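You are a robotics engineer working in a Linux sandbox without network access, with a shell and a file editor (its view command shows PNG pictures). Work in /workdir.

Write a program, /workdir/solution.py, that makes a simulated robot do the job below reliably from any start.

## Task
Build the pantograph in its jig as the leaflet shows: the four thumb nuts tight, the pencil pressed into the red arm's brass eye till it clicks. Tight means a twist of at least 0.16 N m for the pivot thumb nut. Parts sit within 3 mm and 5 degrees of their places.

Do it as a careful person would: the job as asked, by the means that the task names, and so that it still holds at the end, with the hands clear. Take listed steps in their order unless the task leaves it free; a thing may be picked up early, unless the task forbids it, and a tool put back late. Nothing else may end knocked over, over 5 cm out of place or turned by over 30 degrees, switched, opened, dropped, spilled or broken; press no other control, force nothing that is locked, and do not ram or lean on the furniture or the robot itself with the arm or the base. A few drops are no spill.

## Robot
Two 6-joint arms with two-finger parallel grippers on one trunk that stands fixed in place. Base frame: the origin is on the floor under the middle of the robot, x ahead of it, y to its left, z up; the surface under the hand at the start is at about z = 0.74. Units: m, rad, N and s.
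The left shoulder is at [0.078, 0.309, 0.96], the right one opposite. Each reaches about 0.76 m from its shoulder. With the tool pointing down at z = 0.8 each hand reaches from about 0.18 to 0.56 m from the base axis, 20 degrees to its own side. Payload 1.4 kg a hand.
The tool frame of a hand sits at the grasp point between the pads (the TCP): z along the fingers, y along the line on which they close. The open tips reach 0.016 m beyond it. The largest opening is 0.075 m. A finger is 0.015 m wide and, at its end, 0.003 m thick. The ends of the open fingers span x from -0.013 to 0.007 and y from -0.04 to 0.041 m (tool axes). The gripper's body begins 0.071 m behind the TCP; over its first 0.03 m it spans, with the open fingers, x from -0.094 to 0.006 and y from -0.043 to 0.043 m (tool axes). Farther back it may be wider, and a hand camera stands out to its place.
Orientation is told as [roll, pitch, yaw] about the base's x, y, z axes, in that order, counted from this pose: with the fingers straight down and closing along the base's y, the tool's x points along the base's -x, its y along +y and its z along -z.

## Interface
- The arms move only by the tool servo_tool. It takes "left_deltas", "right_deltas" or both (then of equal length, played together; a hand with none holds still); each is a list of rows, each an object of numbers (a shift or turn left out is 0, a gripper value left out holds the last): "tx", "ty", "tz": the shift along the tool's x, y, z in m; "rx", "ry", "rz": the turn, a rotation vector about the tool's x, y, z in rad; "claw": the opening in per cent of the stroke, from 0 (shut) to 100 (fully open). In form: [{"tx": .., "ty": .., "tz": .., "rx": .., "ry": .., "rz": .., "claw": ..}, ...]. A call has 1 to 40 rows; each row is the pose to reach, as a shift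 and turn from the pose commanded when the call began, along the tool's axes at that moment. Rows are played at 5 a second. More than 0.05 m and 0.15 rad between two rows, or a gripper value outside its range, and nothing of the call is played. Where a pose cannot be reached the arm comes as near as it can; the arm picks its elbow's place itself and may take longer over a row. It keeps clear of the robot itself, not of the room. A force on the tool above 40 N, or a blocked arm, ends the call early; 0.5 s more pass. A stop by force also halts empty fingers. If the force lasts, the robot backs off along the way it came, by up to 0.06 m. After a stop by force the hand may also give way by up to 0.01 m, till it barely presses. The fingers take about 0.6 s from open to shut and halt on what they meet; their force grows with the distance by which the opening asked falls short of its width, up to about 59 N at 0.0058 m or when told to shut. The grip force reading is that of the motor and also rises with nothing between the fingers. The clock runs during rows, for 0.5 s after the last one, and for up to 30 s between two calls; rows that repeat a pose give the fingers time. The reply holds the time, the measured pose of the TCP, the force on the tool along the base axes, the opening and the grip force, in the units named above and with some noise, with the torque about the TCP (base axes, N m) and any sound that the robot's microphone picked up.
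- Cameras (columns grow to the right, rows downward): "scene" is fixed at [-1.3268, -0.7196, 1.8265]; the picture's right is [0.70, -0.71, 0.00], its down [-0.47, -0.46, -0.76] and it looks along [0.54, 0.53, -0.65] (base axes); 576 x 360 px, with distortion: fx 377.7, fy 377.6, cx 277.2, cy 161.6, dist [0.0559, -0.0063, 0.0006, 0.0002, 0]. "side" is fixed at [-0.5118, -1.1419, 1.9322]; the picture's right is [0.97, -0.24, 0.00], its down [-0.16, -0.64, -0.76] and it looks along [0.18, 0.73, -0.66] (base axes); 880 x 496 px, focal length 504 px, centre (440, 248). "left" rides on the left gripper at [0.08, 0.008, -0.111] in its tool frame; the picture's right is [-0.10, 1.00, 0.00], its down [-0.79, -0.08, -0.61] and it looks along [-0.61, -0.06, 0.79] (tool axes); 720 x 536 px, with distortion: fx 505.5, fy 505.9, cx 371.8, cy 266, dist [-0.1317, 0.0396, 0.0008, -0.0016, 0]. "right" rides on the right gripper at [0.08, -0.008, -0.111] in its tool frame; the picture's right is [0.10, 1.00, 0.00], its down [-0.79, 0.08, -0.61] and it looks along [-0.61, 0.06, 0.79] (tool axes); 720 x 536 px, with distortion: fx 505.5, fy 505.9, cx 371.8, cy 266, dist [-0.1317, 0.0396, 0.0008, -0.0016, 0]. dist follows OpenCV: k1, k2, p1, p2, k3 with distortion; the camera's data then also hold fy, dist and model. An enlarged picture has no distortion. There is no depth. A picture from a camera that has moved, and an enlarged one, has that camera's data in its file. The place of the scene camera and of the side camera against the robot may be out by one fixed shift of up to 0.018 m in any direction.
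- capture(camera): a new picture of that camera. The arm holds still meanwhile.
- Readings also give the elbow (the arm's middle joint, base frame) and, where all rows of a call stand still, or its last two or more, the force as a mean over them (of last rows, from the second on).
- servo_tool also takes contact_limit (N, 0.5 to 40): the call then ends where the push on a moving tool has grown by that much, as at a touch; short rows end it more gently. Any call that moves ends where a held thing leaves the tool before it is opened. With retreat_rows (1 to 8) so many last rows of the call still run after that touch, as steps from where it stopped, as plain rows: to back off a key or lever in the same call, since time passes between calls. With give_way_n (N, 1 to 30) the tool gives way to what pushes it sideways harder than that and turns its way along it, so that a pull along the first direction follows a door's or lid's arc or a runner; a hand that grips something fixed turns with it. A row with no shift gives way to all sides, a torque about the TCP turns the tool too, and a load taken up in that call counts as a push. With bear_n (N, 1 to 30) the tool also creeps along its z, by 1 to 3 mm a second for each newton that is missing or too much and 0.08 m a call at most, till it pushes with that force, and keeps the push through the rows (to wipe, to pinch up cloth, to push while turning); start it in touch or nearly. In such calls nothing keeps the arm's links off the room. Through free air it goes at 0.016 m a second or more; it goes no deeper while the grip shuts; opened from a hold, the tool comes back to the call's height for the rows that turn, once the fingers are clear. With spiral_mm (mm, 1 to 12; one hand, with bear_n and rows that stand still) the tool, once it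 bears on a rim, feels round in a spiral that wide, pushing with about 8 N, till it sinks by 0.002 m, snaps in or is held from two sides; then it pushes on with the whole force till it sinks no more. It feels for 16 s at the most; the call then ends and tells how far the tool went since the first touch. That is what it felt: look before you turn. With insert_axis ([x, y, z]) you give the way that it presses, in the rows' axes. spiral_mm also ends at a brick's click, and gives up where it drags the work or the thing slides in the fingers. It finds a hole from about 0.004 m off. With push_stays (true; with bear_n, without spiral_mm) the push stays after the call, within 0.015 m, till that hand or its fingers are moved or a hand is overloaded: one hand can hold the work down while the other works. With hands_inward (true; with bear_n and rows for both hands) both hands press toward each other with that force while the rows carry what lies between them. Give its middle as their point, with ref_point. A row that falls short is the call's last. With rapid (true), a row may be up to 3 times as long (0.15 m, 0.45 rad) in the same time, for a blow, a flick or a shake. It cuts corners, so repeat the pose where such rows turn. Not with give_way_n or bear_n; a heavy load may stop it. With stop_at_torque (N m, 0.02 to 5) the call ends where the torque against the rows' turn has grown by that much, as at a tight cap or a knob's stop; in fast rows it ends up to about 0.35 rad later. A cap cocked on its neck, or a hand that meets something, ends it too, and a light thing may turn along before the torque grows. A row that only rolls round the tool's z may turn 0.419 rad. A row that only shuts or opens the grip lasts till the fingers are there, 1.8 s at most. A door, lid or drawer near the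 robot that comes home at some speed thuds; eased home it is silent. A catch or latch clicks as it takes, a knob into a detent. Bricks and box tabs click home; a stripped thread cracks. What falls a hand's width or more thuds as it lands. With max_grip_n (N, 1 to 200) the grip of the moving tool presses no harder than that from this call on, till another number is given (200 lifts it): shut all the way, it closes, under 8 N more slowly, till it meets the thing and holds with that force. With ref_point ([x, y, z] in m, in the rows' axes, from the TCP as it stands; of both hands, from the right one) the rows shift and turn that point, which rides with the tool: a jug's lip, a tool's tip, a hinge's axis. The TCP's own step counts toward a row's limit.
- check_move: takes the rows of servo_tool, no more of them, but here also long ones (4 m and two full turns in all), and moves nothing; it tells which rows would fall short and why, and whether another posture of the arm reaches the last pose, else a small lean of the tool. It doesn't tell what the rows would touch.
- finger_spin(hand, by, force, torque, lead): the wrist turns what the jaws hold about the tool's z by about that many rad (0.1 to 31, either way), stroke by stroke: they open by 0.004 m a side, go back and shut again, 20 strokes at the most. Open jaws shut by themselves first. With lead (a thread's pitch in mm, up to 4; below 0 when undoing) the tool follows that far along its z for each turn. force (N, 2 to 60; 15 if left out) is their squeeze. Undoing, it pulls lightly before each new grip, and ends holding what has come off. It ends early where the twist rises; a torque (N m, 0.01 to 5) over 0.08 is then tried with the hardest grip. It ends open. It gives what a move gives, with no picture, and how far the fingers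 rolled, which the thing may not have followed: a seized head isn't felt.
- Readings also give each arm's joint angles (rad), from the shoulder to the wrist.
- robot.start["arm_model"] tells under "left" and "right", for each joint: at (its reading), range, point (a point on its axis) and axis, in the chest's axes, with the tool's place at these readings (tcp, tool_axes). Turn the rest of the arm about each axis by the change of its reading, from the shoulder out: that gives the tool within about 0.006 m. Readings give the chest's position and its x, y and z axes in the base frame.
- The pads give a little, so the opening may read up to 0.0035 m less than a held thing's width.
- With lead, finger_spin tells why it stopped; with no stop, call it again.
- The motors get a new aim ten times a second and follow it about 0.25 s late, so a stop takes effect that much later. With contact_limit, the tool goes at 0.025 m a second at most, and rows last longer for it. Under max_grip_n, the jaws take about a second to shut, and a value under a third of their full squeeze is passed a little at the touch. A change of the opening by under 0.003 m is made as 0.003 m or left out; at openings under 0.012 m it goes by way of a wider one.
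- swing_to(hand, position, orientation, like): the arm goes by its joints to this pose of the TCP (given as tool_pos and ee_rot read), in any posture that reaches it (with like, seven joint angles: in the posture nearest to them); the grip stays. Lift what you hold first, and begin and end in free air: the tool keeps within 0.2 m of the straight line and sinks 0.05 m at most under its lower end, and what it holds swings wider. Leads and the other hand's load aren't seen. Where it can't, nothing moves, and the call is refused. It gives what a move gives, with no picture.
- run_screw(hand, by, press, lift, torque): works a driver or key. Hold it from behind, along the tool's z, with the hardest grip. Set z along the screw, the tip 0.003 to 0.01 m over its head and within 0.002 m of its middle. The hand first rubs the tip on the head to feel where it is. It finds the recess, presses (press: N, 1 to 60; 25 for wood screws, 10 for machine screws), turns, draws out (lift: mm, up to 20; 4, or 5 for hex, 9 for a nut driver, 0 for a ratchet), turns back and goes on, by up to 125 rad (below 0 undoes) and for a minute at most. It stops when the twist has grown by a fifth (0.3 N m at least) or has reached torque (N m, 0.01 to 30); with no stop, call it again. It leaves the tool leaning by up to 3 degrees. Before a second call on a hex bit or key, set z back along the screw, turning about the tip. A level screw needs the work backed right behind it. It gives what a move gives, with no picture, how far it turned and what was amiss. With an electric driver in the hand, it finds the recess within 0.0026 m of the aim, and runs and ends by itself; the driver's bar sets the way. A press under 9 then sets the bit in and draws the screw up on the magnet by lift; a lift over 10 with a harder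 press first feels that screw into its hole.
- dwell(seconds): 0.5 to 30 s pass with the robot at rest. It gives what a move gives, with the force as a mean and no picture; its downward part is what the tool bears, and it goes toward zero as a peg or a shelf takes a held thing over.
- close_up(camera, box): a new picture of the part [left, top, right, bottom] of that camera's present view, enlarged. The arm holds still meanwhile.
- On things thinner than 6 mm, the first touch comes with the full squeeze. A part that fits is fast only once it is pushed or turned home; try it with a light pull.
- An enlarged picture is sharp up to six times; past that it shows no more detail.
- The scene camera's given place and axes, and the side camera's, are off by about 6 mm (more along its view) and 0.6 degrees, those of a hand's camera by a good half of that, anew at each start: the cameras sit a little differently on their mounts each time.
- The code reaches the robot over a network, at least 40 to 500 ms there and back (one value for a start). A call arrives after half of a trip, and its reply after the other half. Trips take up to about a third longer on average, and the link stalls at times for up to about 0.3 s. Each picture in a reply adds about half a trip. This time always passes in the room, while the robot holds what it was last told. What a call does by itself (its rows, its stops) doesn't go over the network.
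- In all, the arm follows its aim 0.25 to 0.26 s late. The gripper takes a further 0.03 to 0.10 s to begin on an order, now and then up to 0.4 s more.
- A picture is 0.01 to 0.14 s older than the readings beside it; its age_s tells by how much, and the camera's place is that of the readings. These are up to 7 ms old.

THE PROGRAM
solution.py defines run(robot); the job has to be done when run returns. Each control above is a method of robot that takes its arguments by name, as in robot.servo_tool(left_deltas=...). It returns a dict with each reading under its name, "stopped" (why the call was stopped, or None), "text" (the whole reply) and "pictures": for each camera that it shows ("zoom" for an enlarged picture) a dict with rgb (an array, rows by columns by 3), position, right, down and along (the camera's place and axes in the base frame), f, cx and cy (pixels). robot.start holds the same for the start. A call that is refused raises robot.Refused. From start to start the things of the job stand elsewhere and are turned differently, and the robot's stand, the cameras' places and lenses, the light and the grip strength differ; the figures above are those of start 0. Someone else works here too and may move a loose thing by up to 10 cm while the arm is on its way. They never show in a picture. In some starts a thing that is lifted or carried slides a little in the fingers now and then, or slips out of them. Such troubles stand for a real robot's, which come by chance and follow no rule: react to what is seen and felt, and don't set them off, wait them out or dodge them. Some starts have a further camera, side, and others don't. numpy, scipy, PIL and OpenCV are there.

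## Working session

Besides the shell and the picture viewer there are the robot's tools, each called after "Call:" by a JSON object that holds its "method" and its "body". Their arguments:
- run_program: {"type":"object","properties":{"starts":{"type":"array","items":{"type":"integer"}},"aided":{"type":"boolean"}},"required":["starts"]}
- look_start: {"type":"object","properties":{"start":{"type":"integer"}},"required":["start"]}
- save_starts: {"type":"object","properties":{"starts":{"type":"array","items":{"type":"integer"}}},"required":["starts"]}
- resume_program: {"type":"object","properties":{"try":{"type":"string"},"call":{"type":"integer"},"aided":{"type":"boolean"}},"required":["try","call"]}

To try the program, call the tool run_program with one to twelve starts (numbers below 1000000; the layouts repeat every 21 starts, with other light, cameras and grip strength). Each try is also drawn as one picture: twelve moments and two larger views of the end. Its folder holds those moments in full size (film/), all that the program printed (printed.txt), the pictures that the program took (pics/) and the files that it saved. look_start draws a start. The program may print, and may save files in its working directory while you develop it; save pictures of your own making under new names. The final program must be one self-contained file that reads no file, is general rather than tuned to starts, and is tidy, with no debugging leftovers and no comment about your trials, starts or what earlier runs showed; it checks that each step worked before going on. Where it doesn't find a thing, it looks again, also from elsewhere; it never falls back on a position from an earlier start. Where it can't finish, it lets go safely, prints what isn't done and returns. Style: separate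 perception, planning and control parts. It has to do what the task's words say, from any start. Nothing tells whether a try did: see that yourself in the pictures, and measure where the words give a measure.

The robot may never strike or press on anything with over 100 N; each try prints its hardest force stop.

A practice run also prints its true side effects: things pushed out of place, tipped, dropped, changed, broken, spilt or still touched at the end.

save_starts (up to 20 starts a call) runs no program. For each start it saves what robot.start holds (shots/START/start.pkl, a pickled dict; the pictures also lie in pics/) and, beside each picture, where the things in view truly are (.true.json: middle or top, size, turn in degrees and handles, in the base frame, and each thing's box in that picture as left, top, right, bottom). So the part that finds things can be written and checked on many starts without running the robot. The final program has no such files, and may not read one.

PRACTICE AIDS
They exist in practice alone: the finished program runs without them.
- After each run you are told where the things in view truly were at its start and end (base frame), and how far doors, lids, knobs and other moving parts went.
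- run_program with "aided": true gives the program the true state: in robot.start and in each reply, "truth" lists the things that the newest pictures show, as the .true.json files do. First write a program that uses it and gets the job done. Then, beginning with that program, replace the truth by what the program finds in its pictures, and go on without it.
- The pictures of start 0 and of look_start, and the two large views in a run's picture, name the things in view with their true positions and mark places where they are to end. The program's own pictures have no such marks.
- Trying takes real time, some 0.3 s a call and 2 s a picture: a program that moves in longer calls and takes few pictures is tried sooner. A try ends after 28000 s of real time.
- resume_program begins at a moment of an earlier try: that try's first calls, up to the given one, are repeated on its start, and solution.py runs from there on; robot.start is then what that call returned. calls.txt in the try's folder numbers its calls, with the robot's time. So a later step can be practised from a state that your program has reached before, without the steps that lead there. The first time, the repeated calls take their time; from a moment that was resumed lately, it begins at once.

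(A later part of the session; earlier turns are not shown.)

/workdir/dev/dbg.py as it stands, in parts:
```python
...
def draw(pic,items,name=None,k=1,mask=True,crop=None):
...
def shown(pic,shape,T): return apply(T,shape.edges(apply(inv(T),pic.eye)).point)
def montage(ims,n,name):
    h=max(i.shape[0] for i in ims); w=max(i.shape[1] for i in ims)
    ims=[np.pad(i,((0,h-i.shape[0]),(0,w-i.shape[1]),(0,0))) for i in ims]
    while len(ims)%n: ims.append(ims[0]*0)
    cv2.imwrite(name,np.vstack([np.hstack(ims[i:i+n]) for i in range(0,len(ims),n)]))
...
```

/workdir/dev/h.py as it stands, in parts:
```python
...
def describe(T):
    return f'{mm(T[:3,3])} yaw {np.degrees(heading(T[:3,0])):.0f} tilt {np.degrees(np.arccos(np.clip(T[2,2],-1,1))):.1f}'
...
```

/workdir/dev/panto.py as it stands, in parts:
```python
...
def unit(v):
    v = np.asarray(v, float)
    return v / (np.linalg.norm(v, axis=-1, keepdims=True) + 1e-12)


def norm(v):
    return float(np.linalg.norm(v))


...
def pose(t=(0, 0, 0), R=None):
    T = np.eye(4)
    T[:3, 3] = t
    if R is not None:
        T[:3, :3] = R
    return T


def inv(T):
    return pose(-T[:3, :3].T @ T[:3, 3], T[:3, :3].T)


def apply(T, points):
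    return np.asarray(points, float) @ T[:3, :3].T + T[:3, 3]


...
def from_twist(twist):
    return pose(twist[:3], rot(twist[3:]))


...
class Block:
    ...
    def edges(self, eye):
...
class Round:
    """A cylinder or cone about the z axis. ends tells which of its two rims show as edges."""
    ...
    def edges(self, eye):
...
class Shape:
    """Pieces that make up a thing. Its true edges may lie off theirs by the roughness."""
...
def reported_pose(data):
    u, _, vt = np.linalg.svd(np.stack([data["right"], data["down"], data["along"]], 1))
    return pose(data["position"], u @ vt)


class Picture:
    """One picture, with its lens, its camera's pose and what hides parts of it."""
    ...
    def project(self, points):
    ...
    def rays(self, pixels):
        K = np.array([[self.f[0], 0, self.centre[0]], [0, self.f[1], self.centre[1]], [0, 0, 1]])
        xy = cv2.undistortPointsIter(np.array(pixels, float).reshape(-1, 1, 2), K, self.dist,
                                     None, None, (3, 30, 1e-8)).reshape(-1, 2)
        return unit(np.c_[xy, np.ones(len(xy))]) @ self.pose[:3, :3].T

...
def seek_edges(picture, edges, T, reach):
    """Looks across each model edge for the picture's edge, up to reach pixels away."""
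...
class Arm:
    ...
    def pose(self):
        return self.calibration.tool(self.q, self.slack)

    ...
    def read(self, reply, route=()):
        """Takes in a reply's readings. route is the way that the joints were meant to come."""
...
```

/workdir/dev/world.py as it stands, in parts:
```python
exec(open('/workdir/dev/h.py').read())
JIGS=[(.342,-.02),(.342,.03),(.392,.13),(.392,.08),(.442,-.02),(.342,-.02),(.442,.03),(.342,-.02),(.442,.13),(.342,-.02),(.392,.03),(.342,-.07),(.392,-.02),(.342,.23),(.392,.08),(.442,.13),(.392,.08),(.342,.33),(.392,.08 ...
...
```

```bash
cd /workdir; cat src/85_skills.py src/90_job.py; ls runs/041_start1/o runs/041_start1/pics | head -100
```

```text
# ----------------------------------------------------------------------------
# Control: fitting the parts
# ----------------------------------------------------------------------------

ASIDE = np.array([(0, 0, 0), (0, 0, 0), (1, 0, 0), (-1, 0, 0), (0, 1, 0), (0, -1, 0), (1, 1, 0), (-1, -1, 0)]) * 0.0015
CORNERS = ((1, 1), (-1, -1), (1, -1), (-1, 1))
THREAD_LENGTH = 0.006
THREAD_PITCH = 0.001
TURNING_GRIP = 40
TIGHT = 0.2


class Fitter(Worker):
    def plug(self, arm, seat):
        """Dips one corner of a square peg into its socket, pushes it into the socket's corner, and rights it."""
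        block = arm.held.shape.pieces[0]
        outward = apply(inv(seat), arm.chain.shoulder)[:2] < 0
        for corner in CORNERS + CORNERS[:2]:
            signs = np.where(outward, 1, -1) * corner
            low = block.centre + block.half * (*signs, -1)
            toward = unit(seat[:3, :3] @ (*signs, 0))
            depth = self.scene.jig[2, 3] - apply(seat, low)[2]
            tilted = turned(seat, np.cross(Z, toward) * 0.08, apply(seat, low))
            over = shifted(tilted, Z * (depth - 0.0015) - toward * 0.001)
            arm.move(shifted(over, Z * 0.016) @ inv(arm.hold))
            self.check_hold(arm)
            drop = arm.poise(over, low, np.array([0.5, 0.5, 1, 30, 30, 10]) / 1000)
            arm.work([(None, -Z * 1.5, 2), (None, toward * 4 - Z * 1.5, 2), (None, toward * 4 - Z * 2, 2),
                      (shifted(seat, Z * (depth - 0.006)), toward * 2 - Z * 3, 7), (seat, -Z * 5, 3)], low, drop + 0.001)
            if arm.load[2, 3] < seat[2, 3] + 0.0015:
                return
            arm.move(shifted(arm.pose, Z * 0.022), 0.004)
        raise Trouble(f"the {arm.held.kind} does not go into its socket")

    def thread(self, arm, goal, studs):
        """Lowers the holes of an arm, or of a nut, over their studs."""
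        is_nut = arm.held.kind == "thumb nut"
        tips = apply(self.scene.jig, [SEAT[stud] + Z * (SEATED + STUD_TOP) for stud in studs[-2:]])
        over = shifted(goal, Z * (tips[0, 2] - goal[2, 3]))
        holes = apply(inv(over), tips)
        within = np.array([0.5, 0.5, 1, 15, 15, 50 if is_nut else 6]) / 1000
        for aside in ASIDE:
            arm.move(shifted(over, Z * 0.012) @ inv(arm.hold))
            self.check_hold(arm)
            drop = arm.poise(shifted(over, aside), holes.mean(0), within)
            arm.work([(None, -Z * 3, 3)] * is_nut, holes.mean(0), drop + 0.003)
            if not is_nut:
                arm.move(shifted(over, aside - Z * 0.011) @ inv(arm.hold), 0.003)
            if (apply(arm.load, holes) - tips)[:, 2].max() < (-0.004 if is_nut else -0.006):
                break
            arm.move(shifted(arm.pose, Z * 0.022), 0.004)
        else:
            raise Trouble(f"the {arm.held.kind} does not go over its studs")
        if not is_nut:
            arm.move(shifted(goal, Z * 0.001) @ inv(arm.hold), 0.003)

    def tighten(self, nut, place):
        """Turns a nut down its thread, stroke by stroke, till it twists the hand back stroke after stroke."""
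        middle = apply(place, Z * WHEEL)
        plan = plan_strokes(self.scene, self.arms, nut, middle)
        if plan is None:
            raise Trouble("no hand can turn the nut")
        arm, pad, opening = plan.arm, pad_point(plan.lean, WHEEL_DEPTH), NUT_WIDTH + FINGER_ROOM
        yaws = np.linspace(plan.first, plan.last, int((plan.first - plan.last) / 0.13) + 2)

        def route(rise):
            return [arm.calibration.motors(wheel_tool(middle + Z * rise, plan.lean, yaw)) for yaw in yaws]

        self.travel(arm, route(HOVER)[-1], opening)
        for part in np.array_split(route(0.025)[::-1], 2):
            arm.run(part)
            self.look(arm)
        twists, height, way_in = [], nut.pose[2, 3] - place[2, 3], []
        for _ in np.arange(0, 9.5, (plan.first - plan.last) / (2 * np.pi)):
            rise = max(height - len(twists) * (plan.first - plan.last) / (2 * np.pi) * THREAD_PITCH, 0.0015)
            arm.run(way_in + [route(rise + k)[0] for k in (0.005, 0.002, 0)], opening, fingers_first=True)
            start = wheel_tool(middle + Z * rise, plan.lean, plan.first)
            if arm.settle(start, GRASP_WITHIN * (1.5, 1.5, 1.5, 2, 2, 4), pad, tries=4) > 2.5:
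                break
            arm.run(route(rise)[1:], 0, forces=[-2 * Z] * len(yaws), point=pad, fingers_first=True, max_grip_n=TURNING_GRIP)
            if not arm.spans(NUT_WIDTH):
                break
            twists.append(arm.twist)
            if is_tight(twists):
                break
            way_in = route(rise + 0.006)[:0:-1]
        arm.grip(opening)
        arm.move(shifted(arm.pose, Z * HOVER), 0.012)
        if not is_tight(twists):
            raise Trouble("the nut does not come tight")
        return arm

    def press_in(self, arm, goal):
        """Finds the red arm's eye, puts the pencil's tip through it, and presses till it clicks."""
        bar = self.scene.seated("red arm")
        for aside in ASIDE:
            eye = apply(bar.pose, (PITCH, 0, ARM_THICKNESS))
            arm.move(pose(eye + Z * 0.012, goal[:3, :3]) @ inv(arm.hold))
            self.check_hold(arm)
            fit = self.scene.measure(self.scene.view(arm, arm.last_picture), bar, bar.pose, 0.0005, 0.005, 0.003)
            eye = apply(fit.pose if fit.support > 0.5 else bar.pose, (PITCH, 0, ARM_THICKNESS))
            home = pose((*eye[:2], goal[2, 3]), goal[:3, :3])
            drop = arm.poise(pose(eye + aside, goal[:3, :3]), 0 * Z, np.array([0.7, 0.7, 1, 20, 20, 80]) / 1000)
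            arm.work([(None, -Z, 2)], 0 * Z, drop + 0.004)
            if arm.load[2, 3] < eye[2] - 0.004:
                break
            arm.move(shifted(arm.pose, Z * 0.02), 0.004)
        else:
            raise Trouble("the pencil does not go into the eye")
        arm.clicked = False
        arm.move(home @ inv(arm.hold), 0.004)
        for force in range(8, 34, 4):
            if not arm.clicked:
                arm.work([(home, -Z * (force - 4), 1), (home, -Z * force, 3)], 0 * Z)
        arm.work([(None, -Z * 2, 1)], 0 * Z)
        if not arm.clicked:
            raise Trouble("the pencil does not click in")


def is_tight(twists):
    """Whether the last two strokes both ended against a twist well beyond the arm's own friction."""
    return len(twists) > 4 and min(twists[-2:]) > min(np.percentile(twists, 30), 0.25) + TIGHT
# ----------------------------------------------------------------------------
# The job: the leaflet's steps, each one checked, and what is done when one goes wrong
# ----------------------------------------------------------------------------

MOST_FAILURES = 8
AWKWARD = 18


def kinds_for(step):
    return ("pencil in stand", "pencil") if step.kind == "pencil" else (step.kind,)


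class Job(Fitter):
    def __init__(self, robot):
        super().__init__(robot)
        self.setbacks = (Trouble, robot.Refused)
        self.ready, self.done, self.failures = False, set(), Counter()
        self.last_place = None

    def choose(self, step):
        """The loose part that is best taken for a step, and its first move, if it can be grasped."""
        def enough():
            return self.scene.loose(*kinds_for(step))

        if not enough() and self.last_place is not None:
            self.seek(kinds_like(step.kind), self.last_place, enough)
        if not enough():
            self.survey(self.arms, kinds_like(step.kind), enough)
        if not enough():
            raise Trouble(f"no {step.kind} is found")
        options = [(thing, plan_move(self.scene, self.arms, thing, self.scene.jig @ step.place)) for thing in enough()]
        return min(options, key=lambda option: (option[1].cost if option[1] else AWKWARD) - 12 * min(option[0].score, 0.7))

    def find(self, step):
        """Chooses a part, and makes sure by a close look that it lies where it is thought to."""
        checked = []
        for _ in range(8):
            thing, move = self.choose(step)
            self.last_place = thing.middle
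            if thing in checked:
                return thing, move
            if move:
                checked += [thing] + self.inspect(move.arm, thing, thing.pose @ move.grasp.tool)
            else:
                checked += [thing] + self.inspect(self.nearest_arm(thing.middle), thing)
        raise Trouble(f"no {step.kind} is found")

    def fetch(self, step):
        """Brings a part over its place, by way of drags and relays where needed."""
        for _ in range(8):
            thing, move = self.find(step)
            drag = plan_drag(self.scene, self.arms, thing) if move is None or move.cost > AWKWARD else None
            if drag:
                self.drag(thing, drag)
                continue
            if move is None:
                break
            self.pick(thing, move)
            self.carry(move.arm, move.goal)
            if move.final:
                return move
            self.lay_down(move.arm, move.goal)
            self.let_go(move.arm)
        raise Trouble(f"the {step.kind} cannot be brought to its place")

    def height_in_place(self, arm, thing, step):
        """How far a thing stands above its place, or None if it is not seen there from any of three sides."""
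        place = nearest_alike(thing.kind, self.scene.jig @ step.place, thing.pose)
        middle = apply(place, thing.shape.middle)
        for turn in (None, 0.4, -0.4):
            if turn is None:
                picture = self.look(arm)
            else:
                yaws = heading(middle - arm.chain.shoulder) + turn + np.linspace(-0.2, 0.2, 3)
                picture = self.go_and_look(arm, middle, 0.3 if thing.kind in BARS else 0.2, yaws)
            if picture is None:
                continue
            if thing.kind not in BARS:
                picture = self.look_closely(arm, picture, apply(place, thing.shape.corners))
            fit = self.scene.measure_seated(picture, thing, place)
            off = apply(fit.pose, thing.shape.middle) - middle
            if fit.support > 0.6 and fit.count > 20 and norm(off[:2]) < 0.003:
                thing.pose = shifted(place, Z * off[2])
                return off[2]
        return None

    def confirm(self, arm, thing, step):
        """Takes a thing as seated if it is seen in its place; a nut may still stand high on its stud."""
        height = self.height_in_place(arm, thing, step)
        if height is None or height > (THREAD_LENGTH if thing.kind == "thumb nut" else 0) + 0.0025:
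            thing.seat = None
            raise Trouble(f"the {thing.kind} does not sit in its place")
        thing.seat = step.name
        if thing.kind != "thumb nut":
            thing.pose = shifted(thing.pose, -Z * height)
        return height

    def perform(self, step):
        thing = self.scene.seated(step.name)
        if thing is None:
            move = self.fetch(step)
            thing = move.arm.held
            if step.kind == "pencil":
                self.press_in(move.arm, move.goal)
            elif step.studs:
                self.thread(move.arm, move.goal, step.studs)
            else:
                self.plug(move.arm, move.goal)
            self.let_go(move.arm)
            self.confirm(move.arm, thing, step)
        else:
            self.confirm(self.nearest_arm(thing.middle), thing, step)
        if step.kind == "thumb nut":
            arm = self.tighten(thing, self.scene.jig @ step.place)
            if self.confirm(arm, thing, step) > 0.002:
                raise Trouble("the nut is not down on the arms")
        self.done.add(step.name)

    def regroup(self, step):
        """After a setback: gets the hands empty and clear, and finds what has fallen."""
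        for arm in self.arms:
            if arm.parked:
                continue
            arm.troubles.append(arm.pose)
            if arm.held is None:
                arm.move(shifted(arm.pose, Z * HOVER), 0.012, opening=arm.opening + FINGER_ROOM, fingers_first=True)
            elif arm.empty:
                self.recover_fallen(arm, step)
            else:
                self.set_down(arm)

    def recover_fallen(self, arm, step):
        thing, arm.held = arm.held, None
        self.scene.things.remove(thing)
        self.last_place = thing.middle * (1, 1, 0) + Z * TABLE
        arm.move(shifted(arm.pose, Z * 0.03), opening=STROKE)
        if norm(apply(self.scene.jig @ step.place, thing.shape.middle) - apply(thing.pose, thing.shape.middle)) < 0.06:
            with contextlib.suppress(Trouble):
                self.confirm(arm, thing, step)
                self.scene.things.append(thing)
                return
        count = len(self.scene.loose(thing.kind))
        self.seek(kinds_like(thing.kind), self.last_place, lambda: len(self.scene.loose(thing.kind)) > count)

    def set_down(self, arm):
        arm.move(shifted(arm.pose, Z * 0.03), 0.008)
        goal = plan_set_down(self.scene, arm)
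        if goal is None:
            goal = arm.taken_at
        self.carry(arm, goal)
        self.lay_down(arm, goal)
        self.let_go(arm)

    def next_step(self):
        """The step of the leaflet's first unfinished picture that has failed least."""
        for group in LEAFLET:
            steps = [step for step in group if step.name not in self.done]
            if steps:
                return min(steps, key=lambda step: self.failures[step.name] // 2)
        return None

    def build(self):
        upset = None
        while (step := self.next_step()) and self.failures[step.name] < MOST_FAILURES:
            try:
                if upset:
                    self.regroup(upset)
                    upset = None
                if not self.ready:
                    self.prepare()
                    self.ready = True
                self.perform(step)
            except self.setbacks as setback:
                print(f"{step.name}: {setback}")
                self.failures[step.name] += 1
                upset = step

    def withdraw(self):
        for arm in self.arms:
            for action in (self.set_down, self.park) if arm.held else (self.park,):
                try:
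                    action(arm)
                except self.setbacks as setback:
                    print(f"withdrawing the {arm.name} arm: {setback}")


def run(robot):
    job = Job(robot)
    job.build()
    job.withdraw()
    undone = [step.name for group in LEAFLET for step in group if step.name not in job.done]
    print("Not done: " + ", ".join(undone) if undone else "The pantograph is built.")
runs/041_start1/o:
0752_meas.jpg
0761_hold.jpg
0764_hold.jpg
0777_seat.jpg
0853_seat.jpg
0861_meas.jpg
0869_hold.jpg
0872_hold.jpg
0872_meas.jpg
0878_hold.jpg
0878_meas.jpg
0885_hold.jpg
0885_meas.jpg
0893_hold.jpg
0893_meas.jpg
0901_hold.jpg
0901_meas.jpg
0909_hold.jpg
0909_meas.jpg
0915_hold.jpg
0915_meas.jpg
0924_hold.jpg
0924_meas.jpg
0931_hold.jpg
0940_meas.jpg
0953_meas.jpg
1019_meas.jpg
1085_meas.jpg

runs/041_start1/pics:
1001_right.json
1001_right.png
1002_zoom.json
1002_zoom.png
1007_right.json
1007_right.png
1010_right.json
1010_right.png
1011_zoom.json
1011_zoom.png
1014_right.json
1014_right.png
1016_right.json
1016_right.png
1020_left.json
1020_left.png
1023_left.json
1023_left.png
1024_zoom.json
1024_zoom.png
1027_left.json
1027_left.png
1029_left.json
1029_left.png
1031_left.json
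1031_left.png
1036_right.json
1036_right.png
1038_right.json
1038_right.png
1040_right.json
1040_right.png
1042_right.json
1042_right.png
1046_left.json
1046_left.png
1048_left.json
1048_left.png
1050_left.json
1050_left.png
1054_right.json
1054_right.png
1056_right.json
1056_right.png
1058_right.json
1058_right.png
1060_right.json
1060_right.png
1064_left.json
1064_left.png
1066_left.json
1066_left.png
1068_left.json
1068_left.png
1072_right.json
1072_right.png
1074_right.json
1074_right.png
1076_right.json
1076_right.png
1078_right.json
1078_right.png
1083_left.json
1083_left.png
1085_left.json
1085_left.png
1087_left.json
1087_left.png
1089_left.json
```

```bash
cd /workdir/runs/041_start1; python -c "
import cv2,numpy as np
ims=[cv2.imread('o/'+n) for n in ('0861_meas.jpg','0869_hold.jpg','0872_hold.jpg','0872_meas.jpg')]
print([i.shape for i in ims])
ims=[cv2.resize(i,(720,536)) for i in ims]
cv2.imwrite('/workdir/m1.png',np.vstack([np.hstack(ims[:2]),np.hstack(ims[2:])]))
"; ls pics | sort -n | awk -F_ '$1>=855 && $1<=885' | grep png; cat /workdir/dev/dbg.py
```

```text
[(540, 720, 3), (540, 720, 3), (540, 720, 3), (540, 720, 3)]
import pickle, json, glob, time, sys, os
np.set_printoptions(precision=1,suppress=True,linewidth=170)
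def draw(pic,items,name=None,k=1,mask=True,crop=None):
    im=pic.rgb[...,::-1].copy()
    if mask:
        c,_=cv2.findContours(pic.hidden,cv2.RETR_LIST,cv2.CHAIN_APPROX_NONE); cv2.drawContours(im,c,-1,(255,0,255),1)
    im=cv2.resize(im,None,fx=k,fy=k,interpolation=cv2.INTER_CUBIC)
    for pts,col in items:
        for u,v in (pic.project(pts)+.5)*k-.5:
            if abs(u)<9000 and abs(v)<9000: cv2.circle(im,(int(u*16),int(v*16)),16,col,-1,cv2.LINE_AA,4)
    if crop is not None:
        u,v=(pic.project(crop[0])*k).astype(int); w=crop[1]; im=np.pad(im,((w,w),(w,w),(0,0))); u=np.clip(u,0,im.shape[1]-2*w); v=np.clip(v,0,im.shape[0]-2*w); im=im[v:v+2*w,u:u+2*w]
    im=im[::-1,::-1].copy()
    if name: cv2.imwrite(name,im)
    return im
def shown(pic,shape,T): return apply(T,shape.edges(apply(inv(T),pic.eye)).point)
def montage(ims,n,name):
    h=max(i.shape[0] for i in ims); w=max(i.shape[1] for i in ims)
    ims=[np.pad(i,((0,h-i.shape[0]),(0,w-i.shape[1]),(0,0))) for i in ims]
    while len(ims)%n: ims.append(ims[0]*0)
    cv2.imwrite(name,np.vstack([np.hstack(ims[i:i+n]) for i in range(0,len(ims),n)]))
def truth(s):
    seen=[]
    for f in glob.glob(f'/workdir/shots/{s}/pics/*.true.json'):
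        for x in json.load(open(f))['things']:
            if not any(x['centre']==y['centre'] and x['name']==y['name'] for y in seen): seen.append(x)
    return seen
```

View /workdir/m1.png

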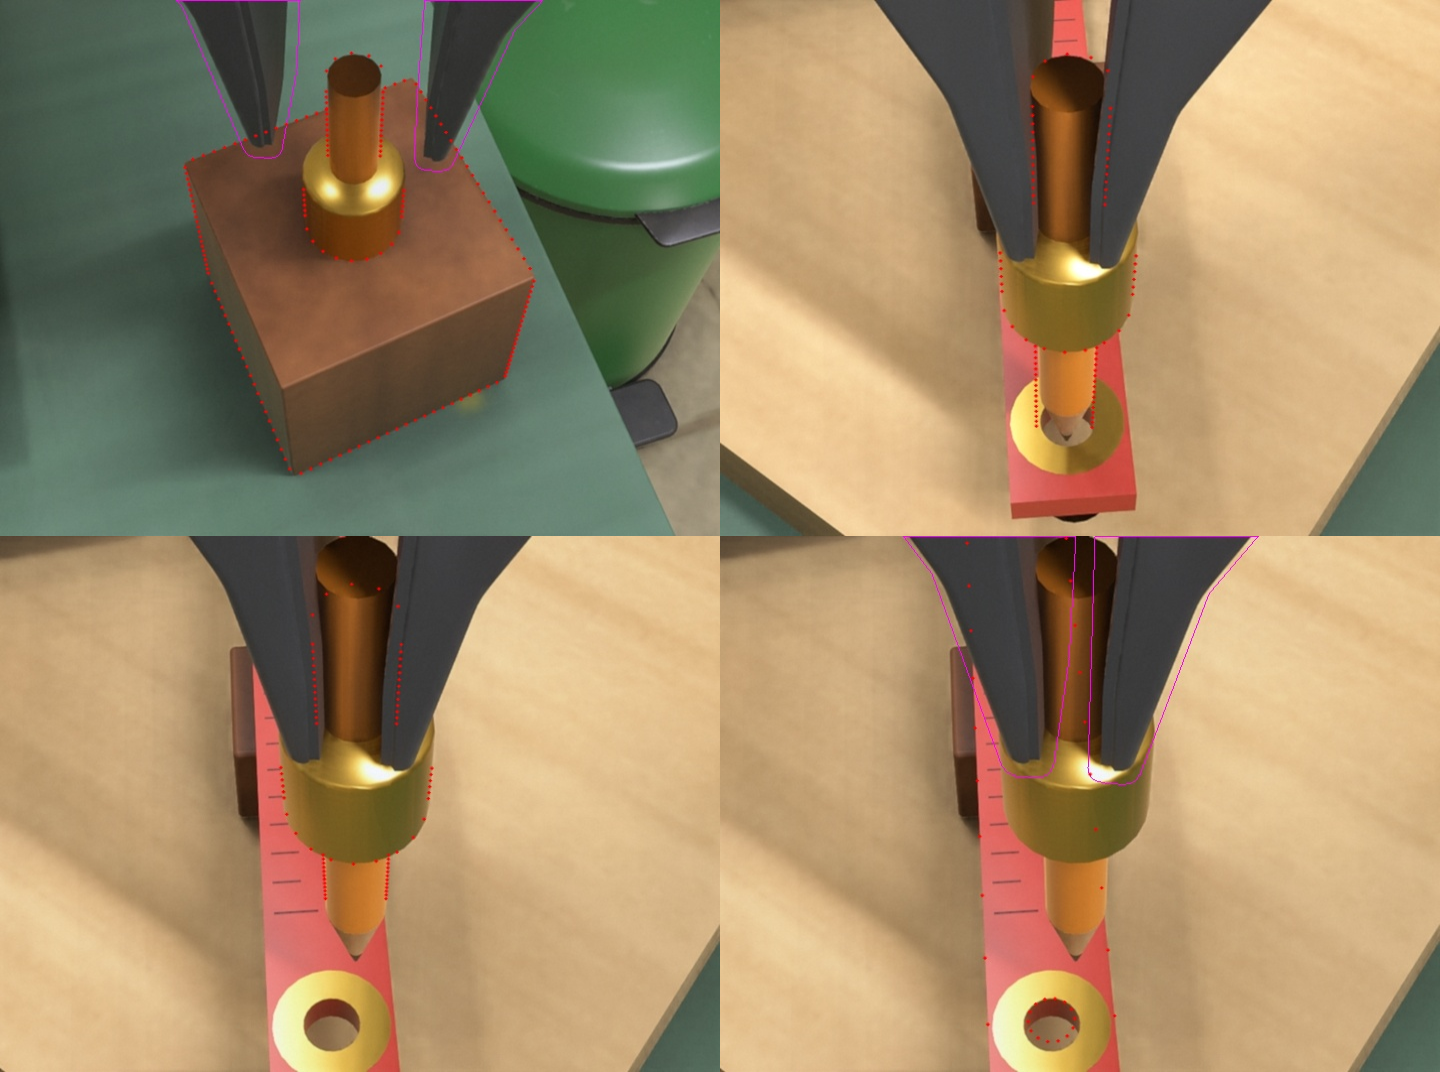

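```bash
cd /workdir/runs/041_start1; ls pics/*.png | xargs -n1 basename | head -70 | tr '\n' ' '; echo; sed -n '855,945p' calls.txt | cut -c1-110 | grep -v servo_tool | head -40; ls /workdir/dev
```

```text
1001_right.png 1002_zoom.png 1007_right.png 1010_right.png 1011_zoom.png 1014_right.png 1016_right.png 1020_left.png 1023_left.png 1024_zoom.png 1027_left.png 1029_left.png 1031_left.png 1036_right.png 1038_right.png 1040_right.png 1042_right.png 1046_left.png 1048_left.png 1050_left.png 1054_right.png 1056_right.png 1058_right.png 1060_right.png 1064_left.png 1066_left.png 1068_left.png 1072_right.png 1074_right.png 1076_right.png 1078_right.png 1083_left.png 1085_left.png 1087_left.png 1089_left.png 1091_left.png 1092_zoom.png 1095_left.png 1097_left.png 1099_left.png 1103_right.png 1105_right.png 1107_right.png 1109_right.png 1113_left.png 1115_left.png 1117_left.png 1121_right.png 1123_right.png 1125_right.png 1127_right.png 1131_left.png 1133_left.png 1136_left.png 1140_right.png 1142_right.png 1144_right.png 1146_right.png 1150_left.png 1152_left.png 1154_left.png 1156_left.png 1158_left.png 1159_zoom.png 1162_left.png 1164_left.png 1166_left.png 1170_right.png 1172_right.png 1174_right.png 
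855 1743.2 s swing_to
857 1746.3 s capture
860 1751.5 s capture
861 1751.7 s close_up
868 1762.9 s capture
869 1763.0 s close_up
871 1764.7 s capture
872 1764.8 s close_up
877 1772.6 s capture
878 1772.8 s close_up
884 1779.8 s capture
885 1779.9 s close_up
892 1788.3 s capture
893 1788.5 s close_up
900 1796.8 s capture
901 1796.9 s close_up
908 1805.2 s capture
909 1805.3 s close_up
914 1811.9 s capture
915 1812.0 s close_up
923 1820.5 s capture
924 1820.6 s close_up
930 1829.8 s capture
931 1829.9 s close_up
936 1838.7 s capture
939 1845.0 s capture
940 1845.2 s close_up
943 1850.6 s capture
945 1853.6 s capture
an1.py
an2.py
an3.py
b1.py
b2.py
base0.py
body.pkl
build.py
cal1.pkl
cal1.py
cal2.py
cal3.py
cal4.py
cal5.py
d1.py
d2.py
d3.py
dbg.py
dims.py
f1.py
f2.py
f3.py
f4.py
feas.py
geo.py
h.py
j1.py
j2.py
j3.py
jig1.pkl
jigfit0.py
jigfit1.py
k0.py
k1.py
kin0.py
lay.py
lib.py
n1.py
n2.py
p1.py
panto.py
q1.py
q2.py
rp.py
rp2.py
s1.py
stiff.py
survey.pkl
t1.py
t2.py
t3.py
t4.py
t5.py
t6.py
t7.py
t8.py
v1.py
world.py
x_nuts.pyxargs: basename: terminated by signal 13
```

```bash
cd /workdir/runs/041_start1; ls pics/ | grep -E '^(8[5-9]|9[0-5])' | grep png | tr '\n' ' '; cat pics/872_zoom.json; python -c "
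import cv2,numpy as np
ims=[cv2.imread('pics/'+n)[::-1,::-1] for n in ('940_zoom.png','939_right.png','931_zoom.png','953_zoom.png')]
ims=[cv2.resize(i,(720,536)) for i in ims]
cv2.imwrite('/workdir/m1.png',np.vstack([np.hstack(ims[:2]),np.hstack(ims[2:])]))
"; cat /workdir/dev/dims.py | head -50
```

```text
851_left.png 922_left.png 923_zoom.png 927_right.png 930_right.png 931_zoom.png 938_right.png 939_zoom.png 941_right.png 942_zoom.png 947_right.png 948_zoom.png 954_right.png 955_zoom.png import sys,pickle,glob
sys.path.insert(0,'dev')
from cal1 import *
np.set_printoptions(precision=2,suppress=True,linewidth=170)
L=[e for e in pickle.load(open('runs/006_start2/log.pkl','rb')) if e['kind']=='pic']
Zs=[e for e in L if e['box'] is not None]
def draw(p,E,T,col=(255,0,255),im=None):
    im=p.rgb.copy() if im is None else im
    for u in p.project(apply(T,E.point)): cv2.circle(im,tuple(np.round(u*8).astype(int)),10,col,-1,cv2.LINE_AA,3)
    return im
def pnp(p,X,U):
    U=np.array([719,539])-np.array(U,float)*2160/1932
    K=np.array([[p.f[0],0,p.centre[0]],[0,p.f[1],p.centre[1]],[0,0,1]])
    ok,r,t=cv2.solvePnP(np.array(X,float)*1e-3,U,K,None,flags=cv2.SOLVEPNP_SQPNP); return p.pose@pose(t.ravel(),rot(r.ravel()))
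def fitdims(p,make,x0,T,names):
    x=np.array(x0,float)
    for reach in(16,10,6,4,3,3):
        eye=apply(inv(T),p.eye); E=make(x*1e-3).edges(eye); pts,px,n,w=seek_edges(p,E,T,reach)
        def res(x,T):
            E=make(x*1e-3).edges(eye); i=((E.point[None]-pts[:,None])**2).sum(2).argmin(1)
            return ((px-p.project(apply(T,E.point[i])))*n).sum(1)*w*(np.linalg.norm(E.point[i]-pts,axis=1)<.0006)
        r=res(x,T); J=np.stack([(r-res(x+1e-3*d,T))/1e-3 for d in np.eye(len(x))]+[(r-res(x,T@from_twist(d*1e-6)))/1e-6 for d in np.eye(6)],1); J[abs(J[:,:len(x)]).max(1)>100]=0
        W=1/(1+(r/(reach/2))**2)**2; A=J.T@(J*W[:,None])+np.diag([3]*len(x)+[1e3]*3+[10]*3); d=np.linalg.solve(A,J.T@(W*r)); x+=d[:len(x)]; T=T@from_twist(d[len(x):])
    print(dict(zip(names.split(),np.round(x,2).tolist())),np.median(abs(r)),T[:3,3]*1e3)
    return draw(p,make(x*1e-3).edges(apply(inv(T),p.eye)),T)
ims=[]
p=Picture(Zs[0]['pic'])
T=pnp(p,[[9,-9,30],[9,-9,8],[9,9,8],[9,9,30],[-9,9,30],[-9,9,8],[0,0,0],[0,0,54]],[[372,280],[528,264],[541,374],[377,389],[385,455],[542,438],[592,348],[199,385]])
ims.append(fitdims(p,lambda x:Shape(Block(.018,.018,x[0],x[1],rounding=x[2]),Round(0,x[0],.0001,x[3],ends=(0,0)),Round(x[1],.0528,x[4],ends=(0,0)),Round(.0528,x[5],x[4],x[6],ends=(0,1))),[8,30,.8,4,3,54,1.8],T,'bot top round foot stud len tip'))
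p=Picture(Zs[2]['pic']); o=np.array([1288,0])
T=pnp(p,[[16,16,30],[-16,16,30],[-16,-16,30],[0,0,46],[0,0,30]],np.array([[1851,291],[1603,211],[1536,428],[1716,290],[1700,353]])-o)
ims.append(fitdims(p,lambda x:Shape(Block(.032,.032,0,.03,rounding=x[0]),Round(.03,x[1],x[2],ends=(1,0)),Round(x[1],x[3],x[2],x[4],ends=(0,0)),Mark((0,0,x[3]),x[4],LIGHT)),[.8,44,3,46,1.6],T,'round shank r len tip'))
p=Picture(Zs[3]['pic']); u=np.array([719,539])-(np.array([371,793])-[0,483])*2160/1932
ray=p.rays([u])[0]; T=pose(p.eye+ray*p.f[0]*.026/250-Z*.014)
ims.append(fitdims(p,lambda x:Shape(Round(x[0],x[1],.0128,colour=LIGHT),Mark((0,0,.014),x[2]),Mark((0,0,.014),x[3],LIGHT)),[1,13,3.6,12],T,'bot top hole face'))
cv2.imwrite('m1.png',np.hstack(ims)[::-1,::-1,::-1])cat: pics/872_zoom.json: No such file or directory
[ WARN:0@0.008] global loadsave.cpp:275 findDecoder imread_('pics/940_zoom.png'): can't open/read file: check file path/integrity
Traceback (most recent call last):
  File "<string>", line 3, in <module>
    ims=[cv2.imread('pics/'+n)[::-1,::-1] for n in ('940_zoom.png','939_right.png','931_zoom.png','953_zoom.png')]
         ~~~~~~~~~~~~~~~~~~~~~^^^^^^^^^^^
TypeError: 'NoneType' object is not subscriptable
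```

View /workdir/m1.png

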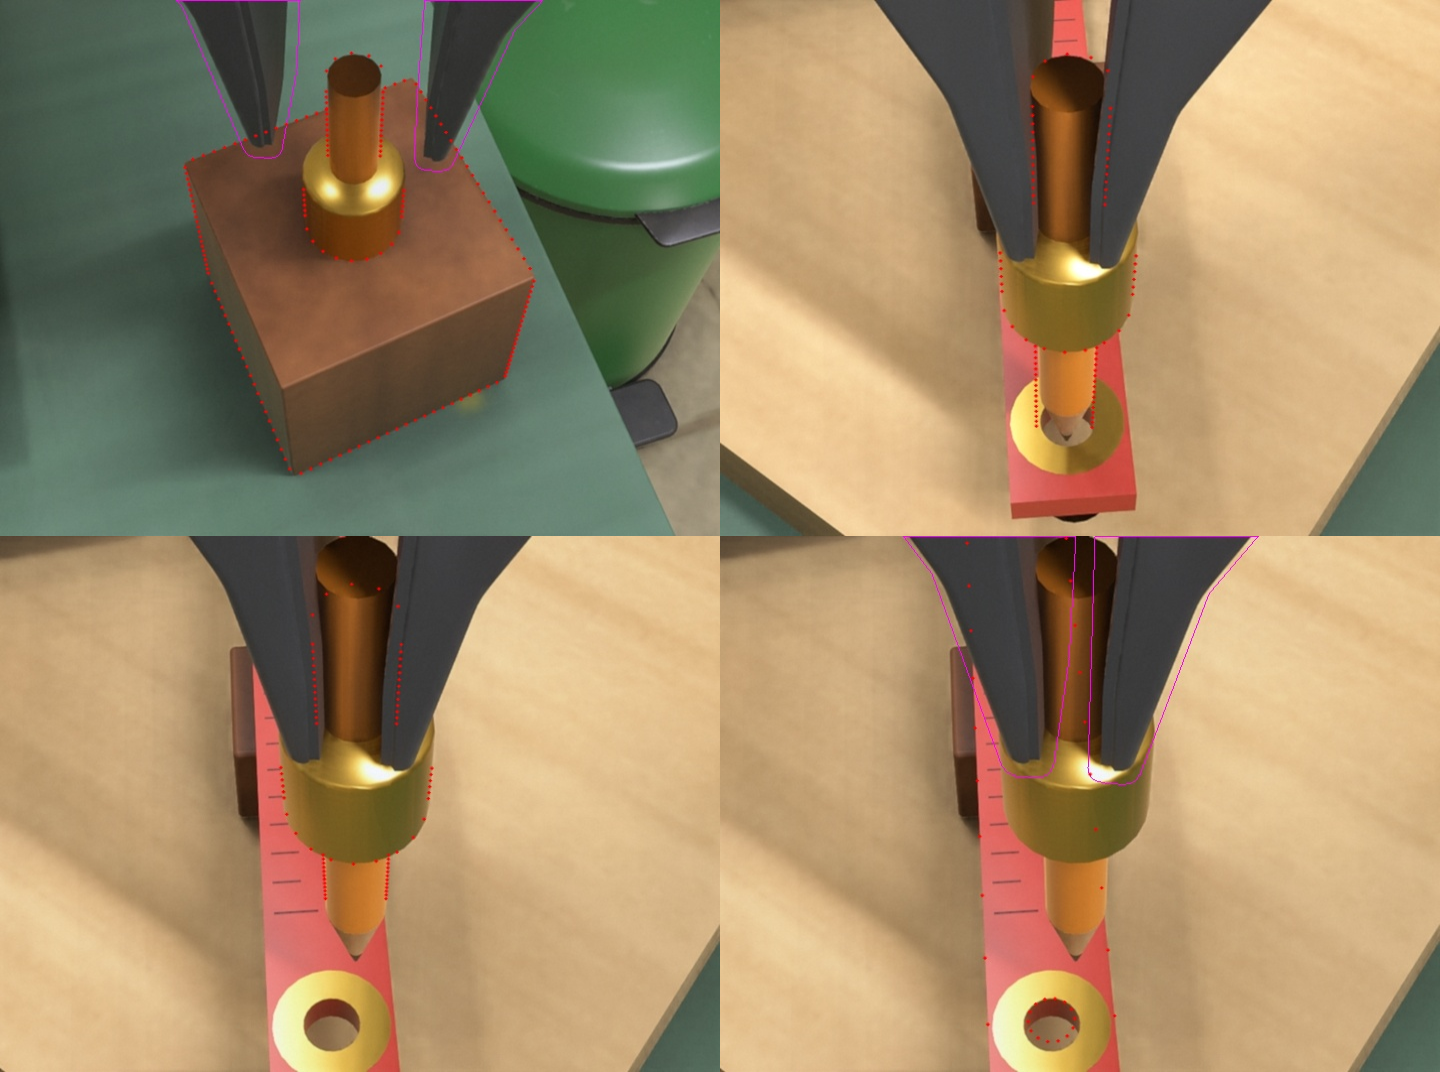

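```bash
cd /workdir/runs/041_start1; ls pics/ | grep png | sort -n | head -70 | tr '\n' ' '; python -c "
import cv2,numpy as np
im=cv2.imread('o/0940_meas.jpg'); im2=cv2.imread('o/0953_meas.jpg')
cv2.imwrite('/workdir/m1.png',np.hstack([im,im2]))
"
```

```text
813_right.png 815_right.png 818_right.png 819_zoom.png 827_right.png 828_zoom.png 830_right.png 831_zoom.png 843_right.png 844_zoom.png 849_left.png 851_left.png 922_left.png 923_zoom.png 927_right.png 930_right.png 931_zoom.png 938_right.png 939_zoom.png 941_right.png 942_zoom.png 947_right.png 948_zoom.png 954_right.png 955_zoom.png 962_right.png 963_zoom.png 971_right.png 972_zoom.png 979_right.png 980_zoom.png 985_right.png 986_zoom.png 994_right.png 995_zoom.png 1001_right.png 1002_zoom.png 1007_right.png 1010_right.png 1011_zoom.png 1014_right.png 1016_right.png 1020_left.png 1023_left.png 1024_zoom.png 1027_left.png 1029_left.png 1031_left.png 1036_right.png 1038_right.png 1040_right.png 1042_right.png 1046_left.png 1048_left.png 1050_left.png 1054_right.png 1056_right.png 1058_right.png 1060_right.png 1064_left.png 1066_left.png 1068_left.png 1072_right.png 1074_right.png 1076_right.png 1078_right.png 1083_left.png 1085_left.png 1087_left.png 1089_left.png 
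```

View /workdir/m1.png

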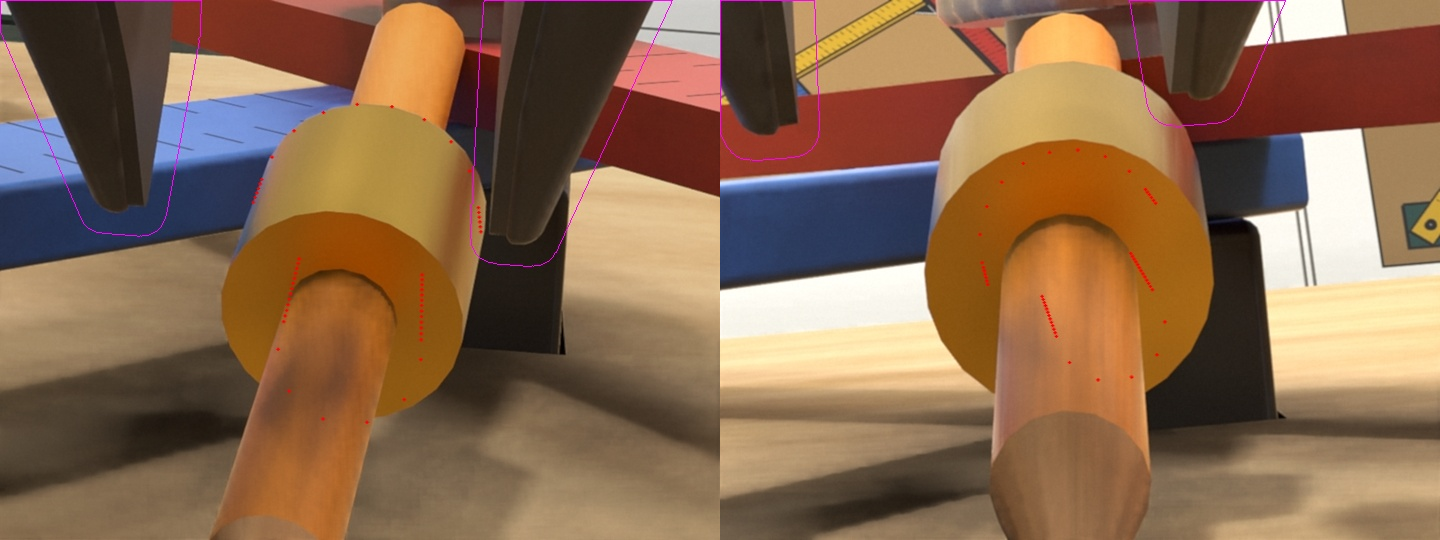

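```bash
cd /workdir/runs/041_start1; python -c "
import cv2,numpy as np
ims=[cv2.imread('pics/'+n)[::-1,::-1] for n in ('1007_right.png','1014_right.png','1016_right.png','1020_left.png','1023_left.png','941_right.png')]
ims=[cv2.resize(i,(600,447),interpolation=cv2.INTER_AREA) for i in ims]
cv2.imwrite('/workdir/m1.png',np.vstack([np.hstack(ims[:3]),np.hstack(ims[3:])]))
"; cat pics/942_zoom.json
```

```text
{"position": [0.2767, -0.2018, 0.9921], "right": [-0.5978, 0.801, -0.0317], "down": [0.6307, 0.4943, 0.5982], "along": [0.4949, 0.3376, -0.8007], "f": 1487.2, "cx": 361.8, "cy": 450.5, "age_s": 0.041}
```

View /workdir/m1.png

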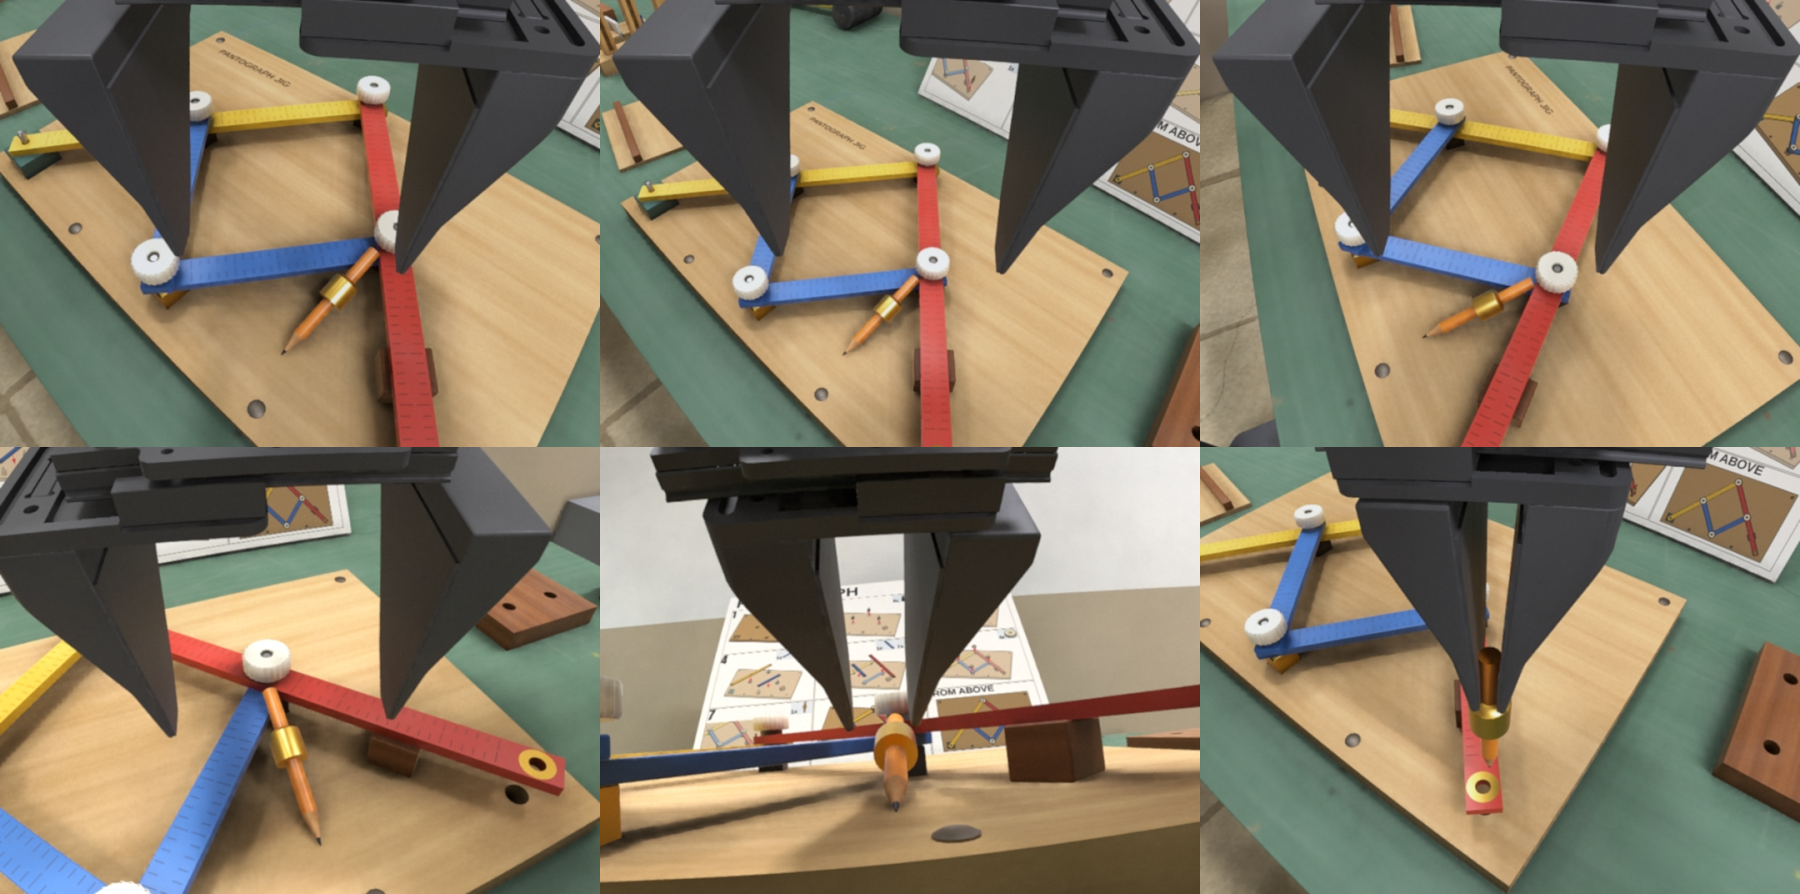

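```bash
cd /workdir; cat > dev/pd.py <<'EOF'
exec(open('/workdir/dev/h.py').read())
from scipy.optimize import least_squares
def load(n,run='041_start1'):
    d=json.load(open(f'runs/{run}/pics/{n}.json')); d['rgb']=cv2.imread(f'runs/{run}/pics/{n}.png')[...,::-1].copy(); return d
def P(n): d=load(n); return Picture(d,reported_pose(d))
def make(x):
    r,cone,cb,ct,R,top=x
    return Shape(Round('gold',cb,ct,R),Round('gold',0,cone,0.0001,r,ends=(False,False)),Round('gold',cone,cb,r,ends=(False,False)),Round('gold',ct,top,r,ends=(False,True)))
def from2(p,ua,za,ub,zb,w,d):
    """two axis points in upright picture coordinates; apparent collar width w px at b -> distance; solve"""
    ua=np.array([p.width-1,p.height-1])-np.array(ua); ub=np.array([p.width-1,p.height-1])-np.array(ub)
    a,b=p.rays([ua,ub]); B=p.eye+b*(p.f[0]*0.016/w)/(b@p.pose[:3,2])
    L=abs(za-zb); t=(B-p.eye)@a; h=np.sqrt(max(L*L-norm(p.eye+a*t-B)**2,0)); A=p.eye+a*(t+d*h)
    z=unit(B-A)*np.sign(zb-za); x=unit(np.cross([.3,.5,.1],z)); return pose(A-z*za,np.stack([x,np.cross(z,x),z],1))
V=[]
p=P('942_zoom'); V.append((p,from2(p,(355,424),0,(358,212),.053,155,1)))
p=P('939_zoom'); V.append((p,from2(p,(346,440),0,(347,245),.053,140,1)))
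p=P('1020_left'); V.append((p,from2(p,(320*1.2,397*1.2),0,(287*1.2,296*1.2),.047,34,1)))
p=P('1007_right'); V.append((p,from2(p,(282*1.2,354*1.2),0,(340*1.2,292*1.2),.047,30,1)))
x=np.array([3.6,10,41,53,8,81.])
for it,reach in enumerate((10,8,6,4,3,3,2,2)):
    S=make(x*1e-3); obs=[]
    for k,(p,T) in enumerate(V):
        eye=apply(inv(T),p.eye); E=S.edges(eye); pts,px,n,w=seek_edges(p,E,T,reach if k<2 else min(reach,4)); obs.append((pts,px,n,w))
    def res(v):
        S=make(v[:6]*1e-3); out=[(v[:6]-[3.6,10,41,53,8,81])*[1,.3,.3,.3,10,30]]
        for k,((p,T),(pts,px,n,w)) in enumerate(zip(V,obs)):
            E=S.edges(apply(inv(T),p.eye)); i=((E.point[None]-pts[:,None])**2).sum(2).argmin(1); d=v[6+6*k:12+6*k]*1e-3
            out+=[((px-p.project(apply(T@from_twist(d*[1,1,1,10,10,10]),E.point[i])))*n).sum(1)*w,d*50]
        return np.concatenate(out)
    s=least_squares(res,np.r_[x,np.zeros(6*len(V))],loss='cauchy',f_scale=reach/3,diff_step=None,max_nfev=12)
    x=s.x[:6]; V=[(p,T@from_twist(s.x[6+6*k:12+6*k]*1e-3*[1,1,1,10,10,10])) for k,(p,T) in enumerate(V)]
    print(np.round(x,2).tolist(),np.median(abs(s.fun)))
S=make(x*1e-3)
montage([draw(p,[(shown(p,S,T),(0,0,255))],k=k,crop=(apply(T,Z*.045),270)) for (p,T),k in zip(V,(1,1,2.5,2.5))],2,'m1.png')
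for p,T in V: print(describe(T))
EOF
python dev/pd.py
```

```text
[4.01, 12.91, 38.74, 52.23, 9.19, 81.0] 0.7279558996459246
[4.17, 13.73, 37.71, 52.79, 9.66, 81.0] 0.6093104379602119
[4.18, 13.8, 37.74, 53.14, 9.66, 81.0] 0.5213613368114511
[4.16, 14.02, 38.12, 53.37, 9.53, 81.0] 0.4868752591062205
[4.14, 14.24, 38.3, 53.74, 9.4, 81.0] 0.43436784440706283
[4.16, 14.06, 38.12, 53.71, 9.43, 81.0] 0.436114740284391
[4.2, 14.12, 37.93, 53.44, 9.47, 81.0] 0.344942811842309
[4.19, 14.23, 37.97, 53.73, 9.38, 81.0] 0.32575239690344027
[ 353.6 -152.2  785.8] yaw -8 tilt 8.6
[ 348.1 -150.   765.1] yaw -29 tilt 10.6
[383.8 -53.6 720. ] yaw -12 tilt 52.1
[374.3 -47.1 726.1] yaw 58 tilt 64.5
```

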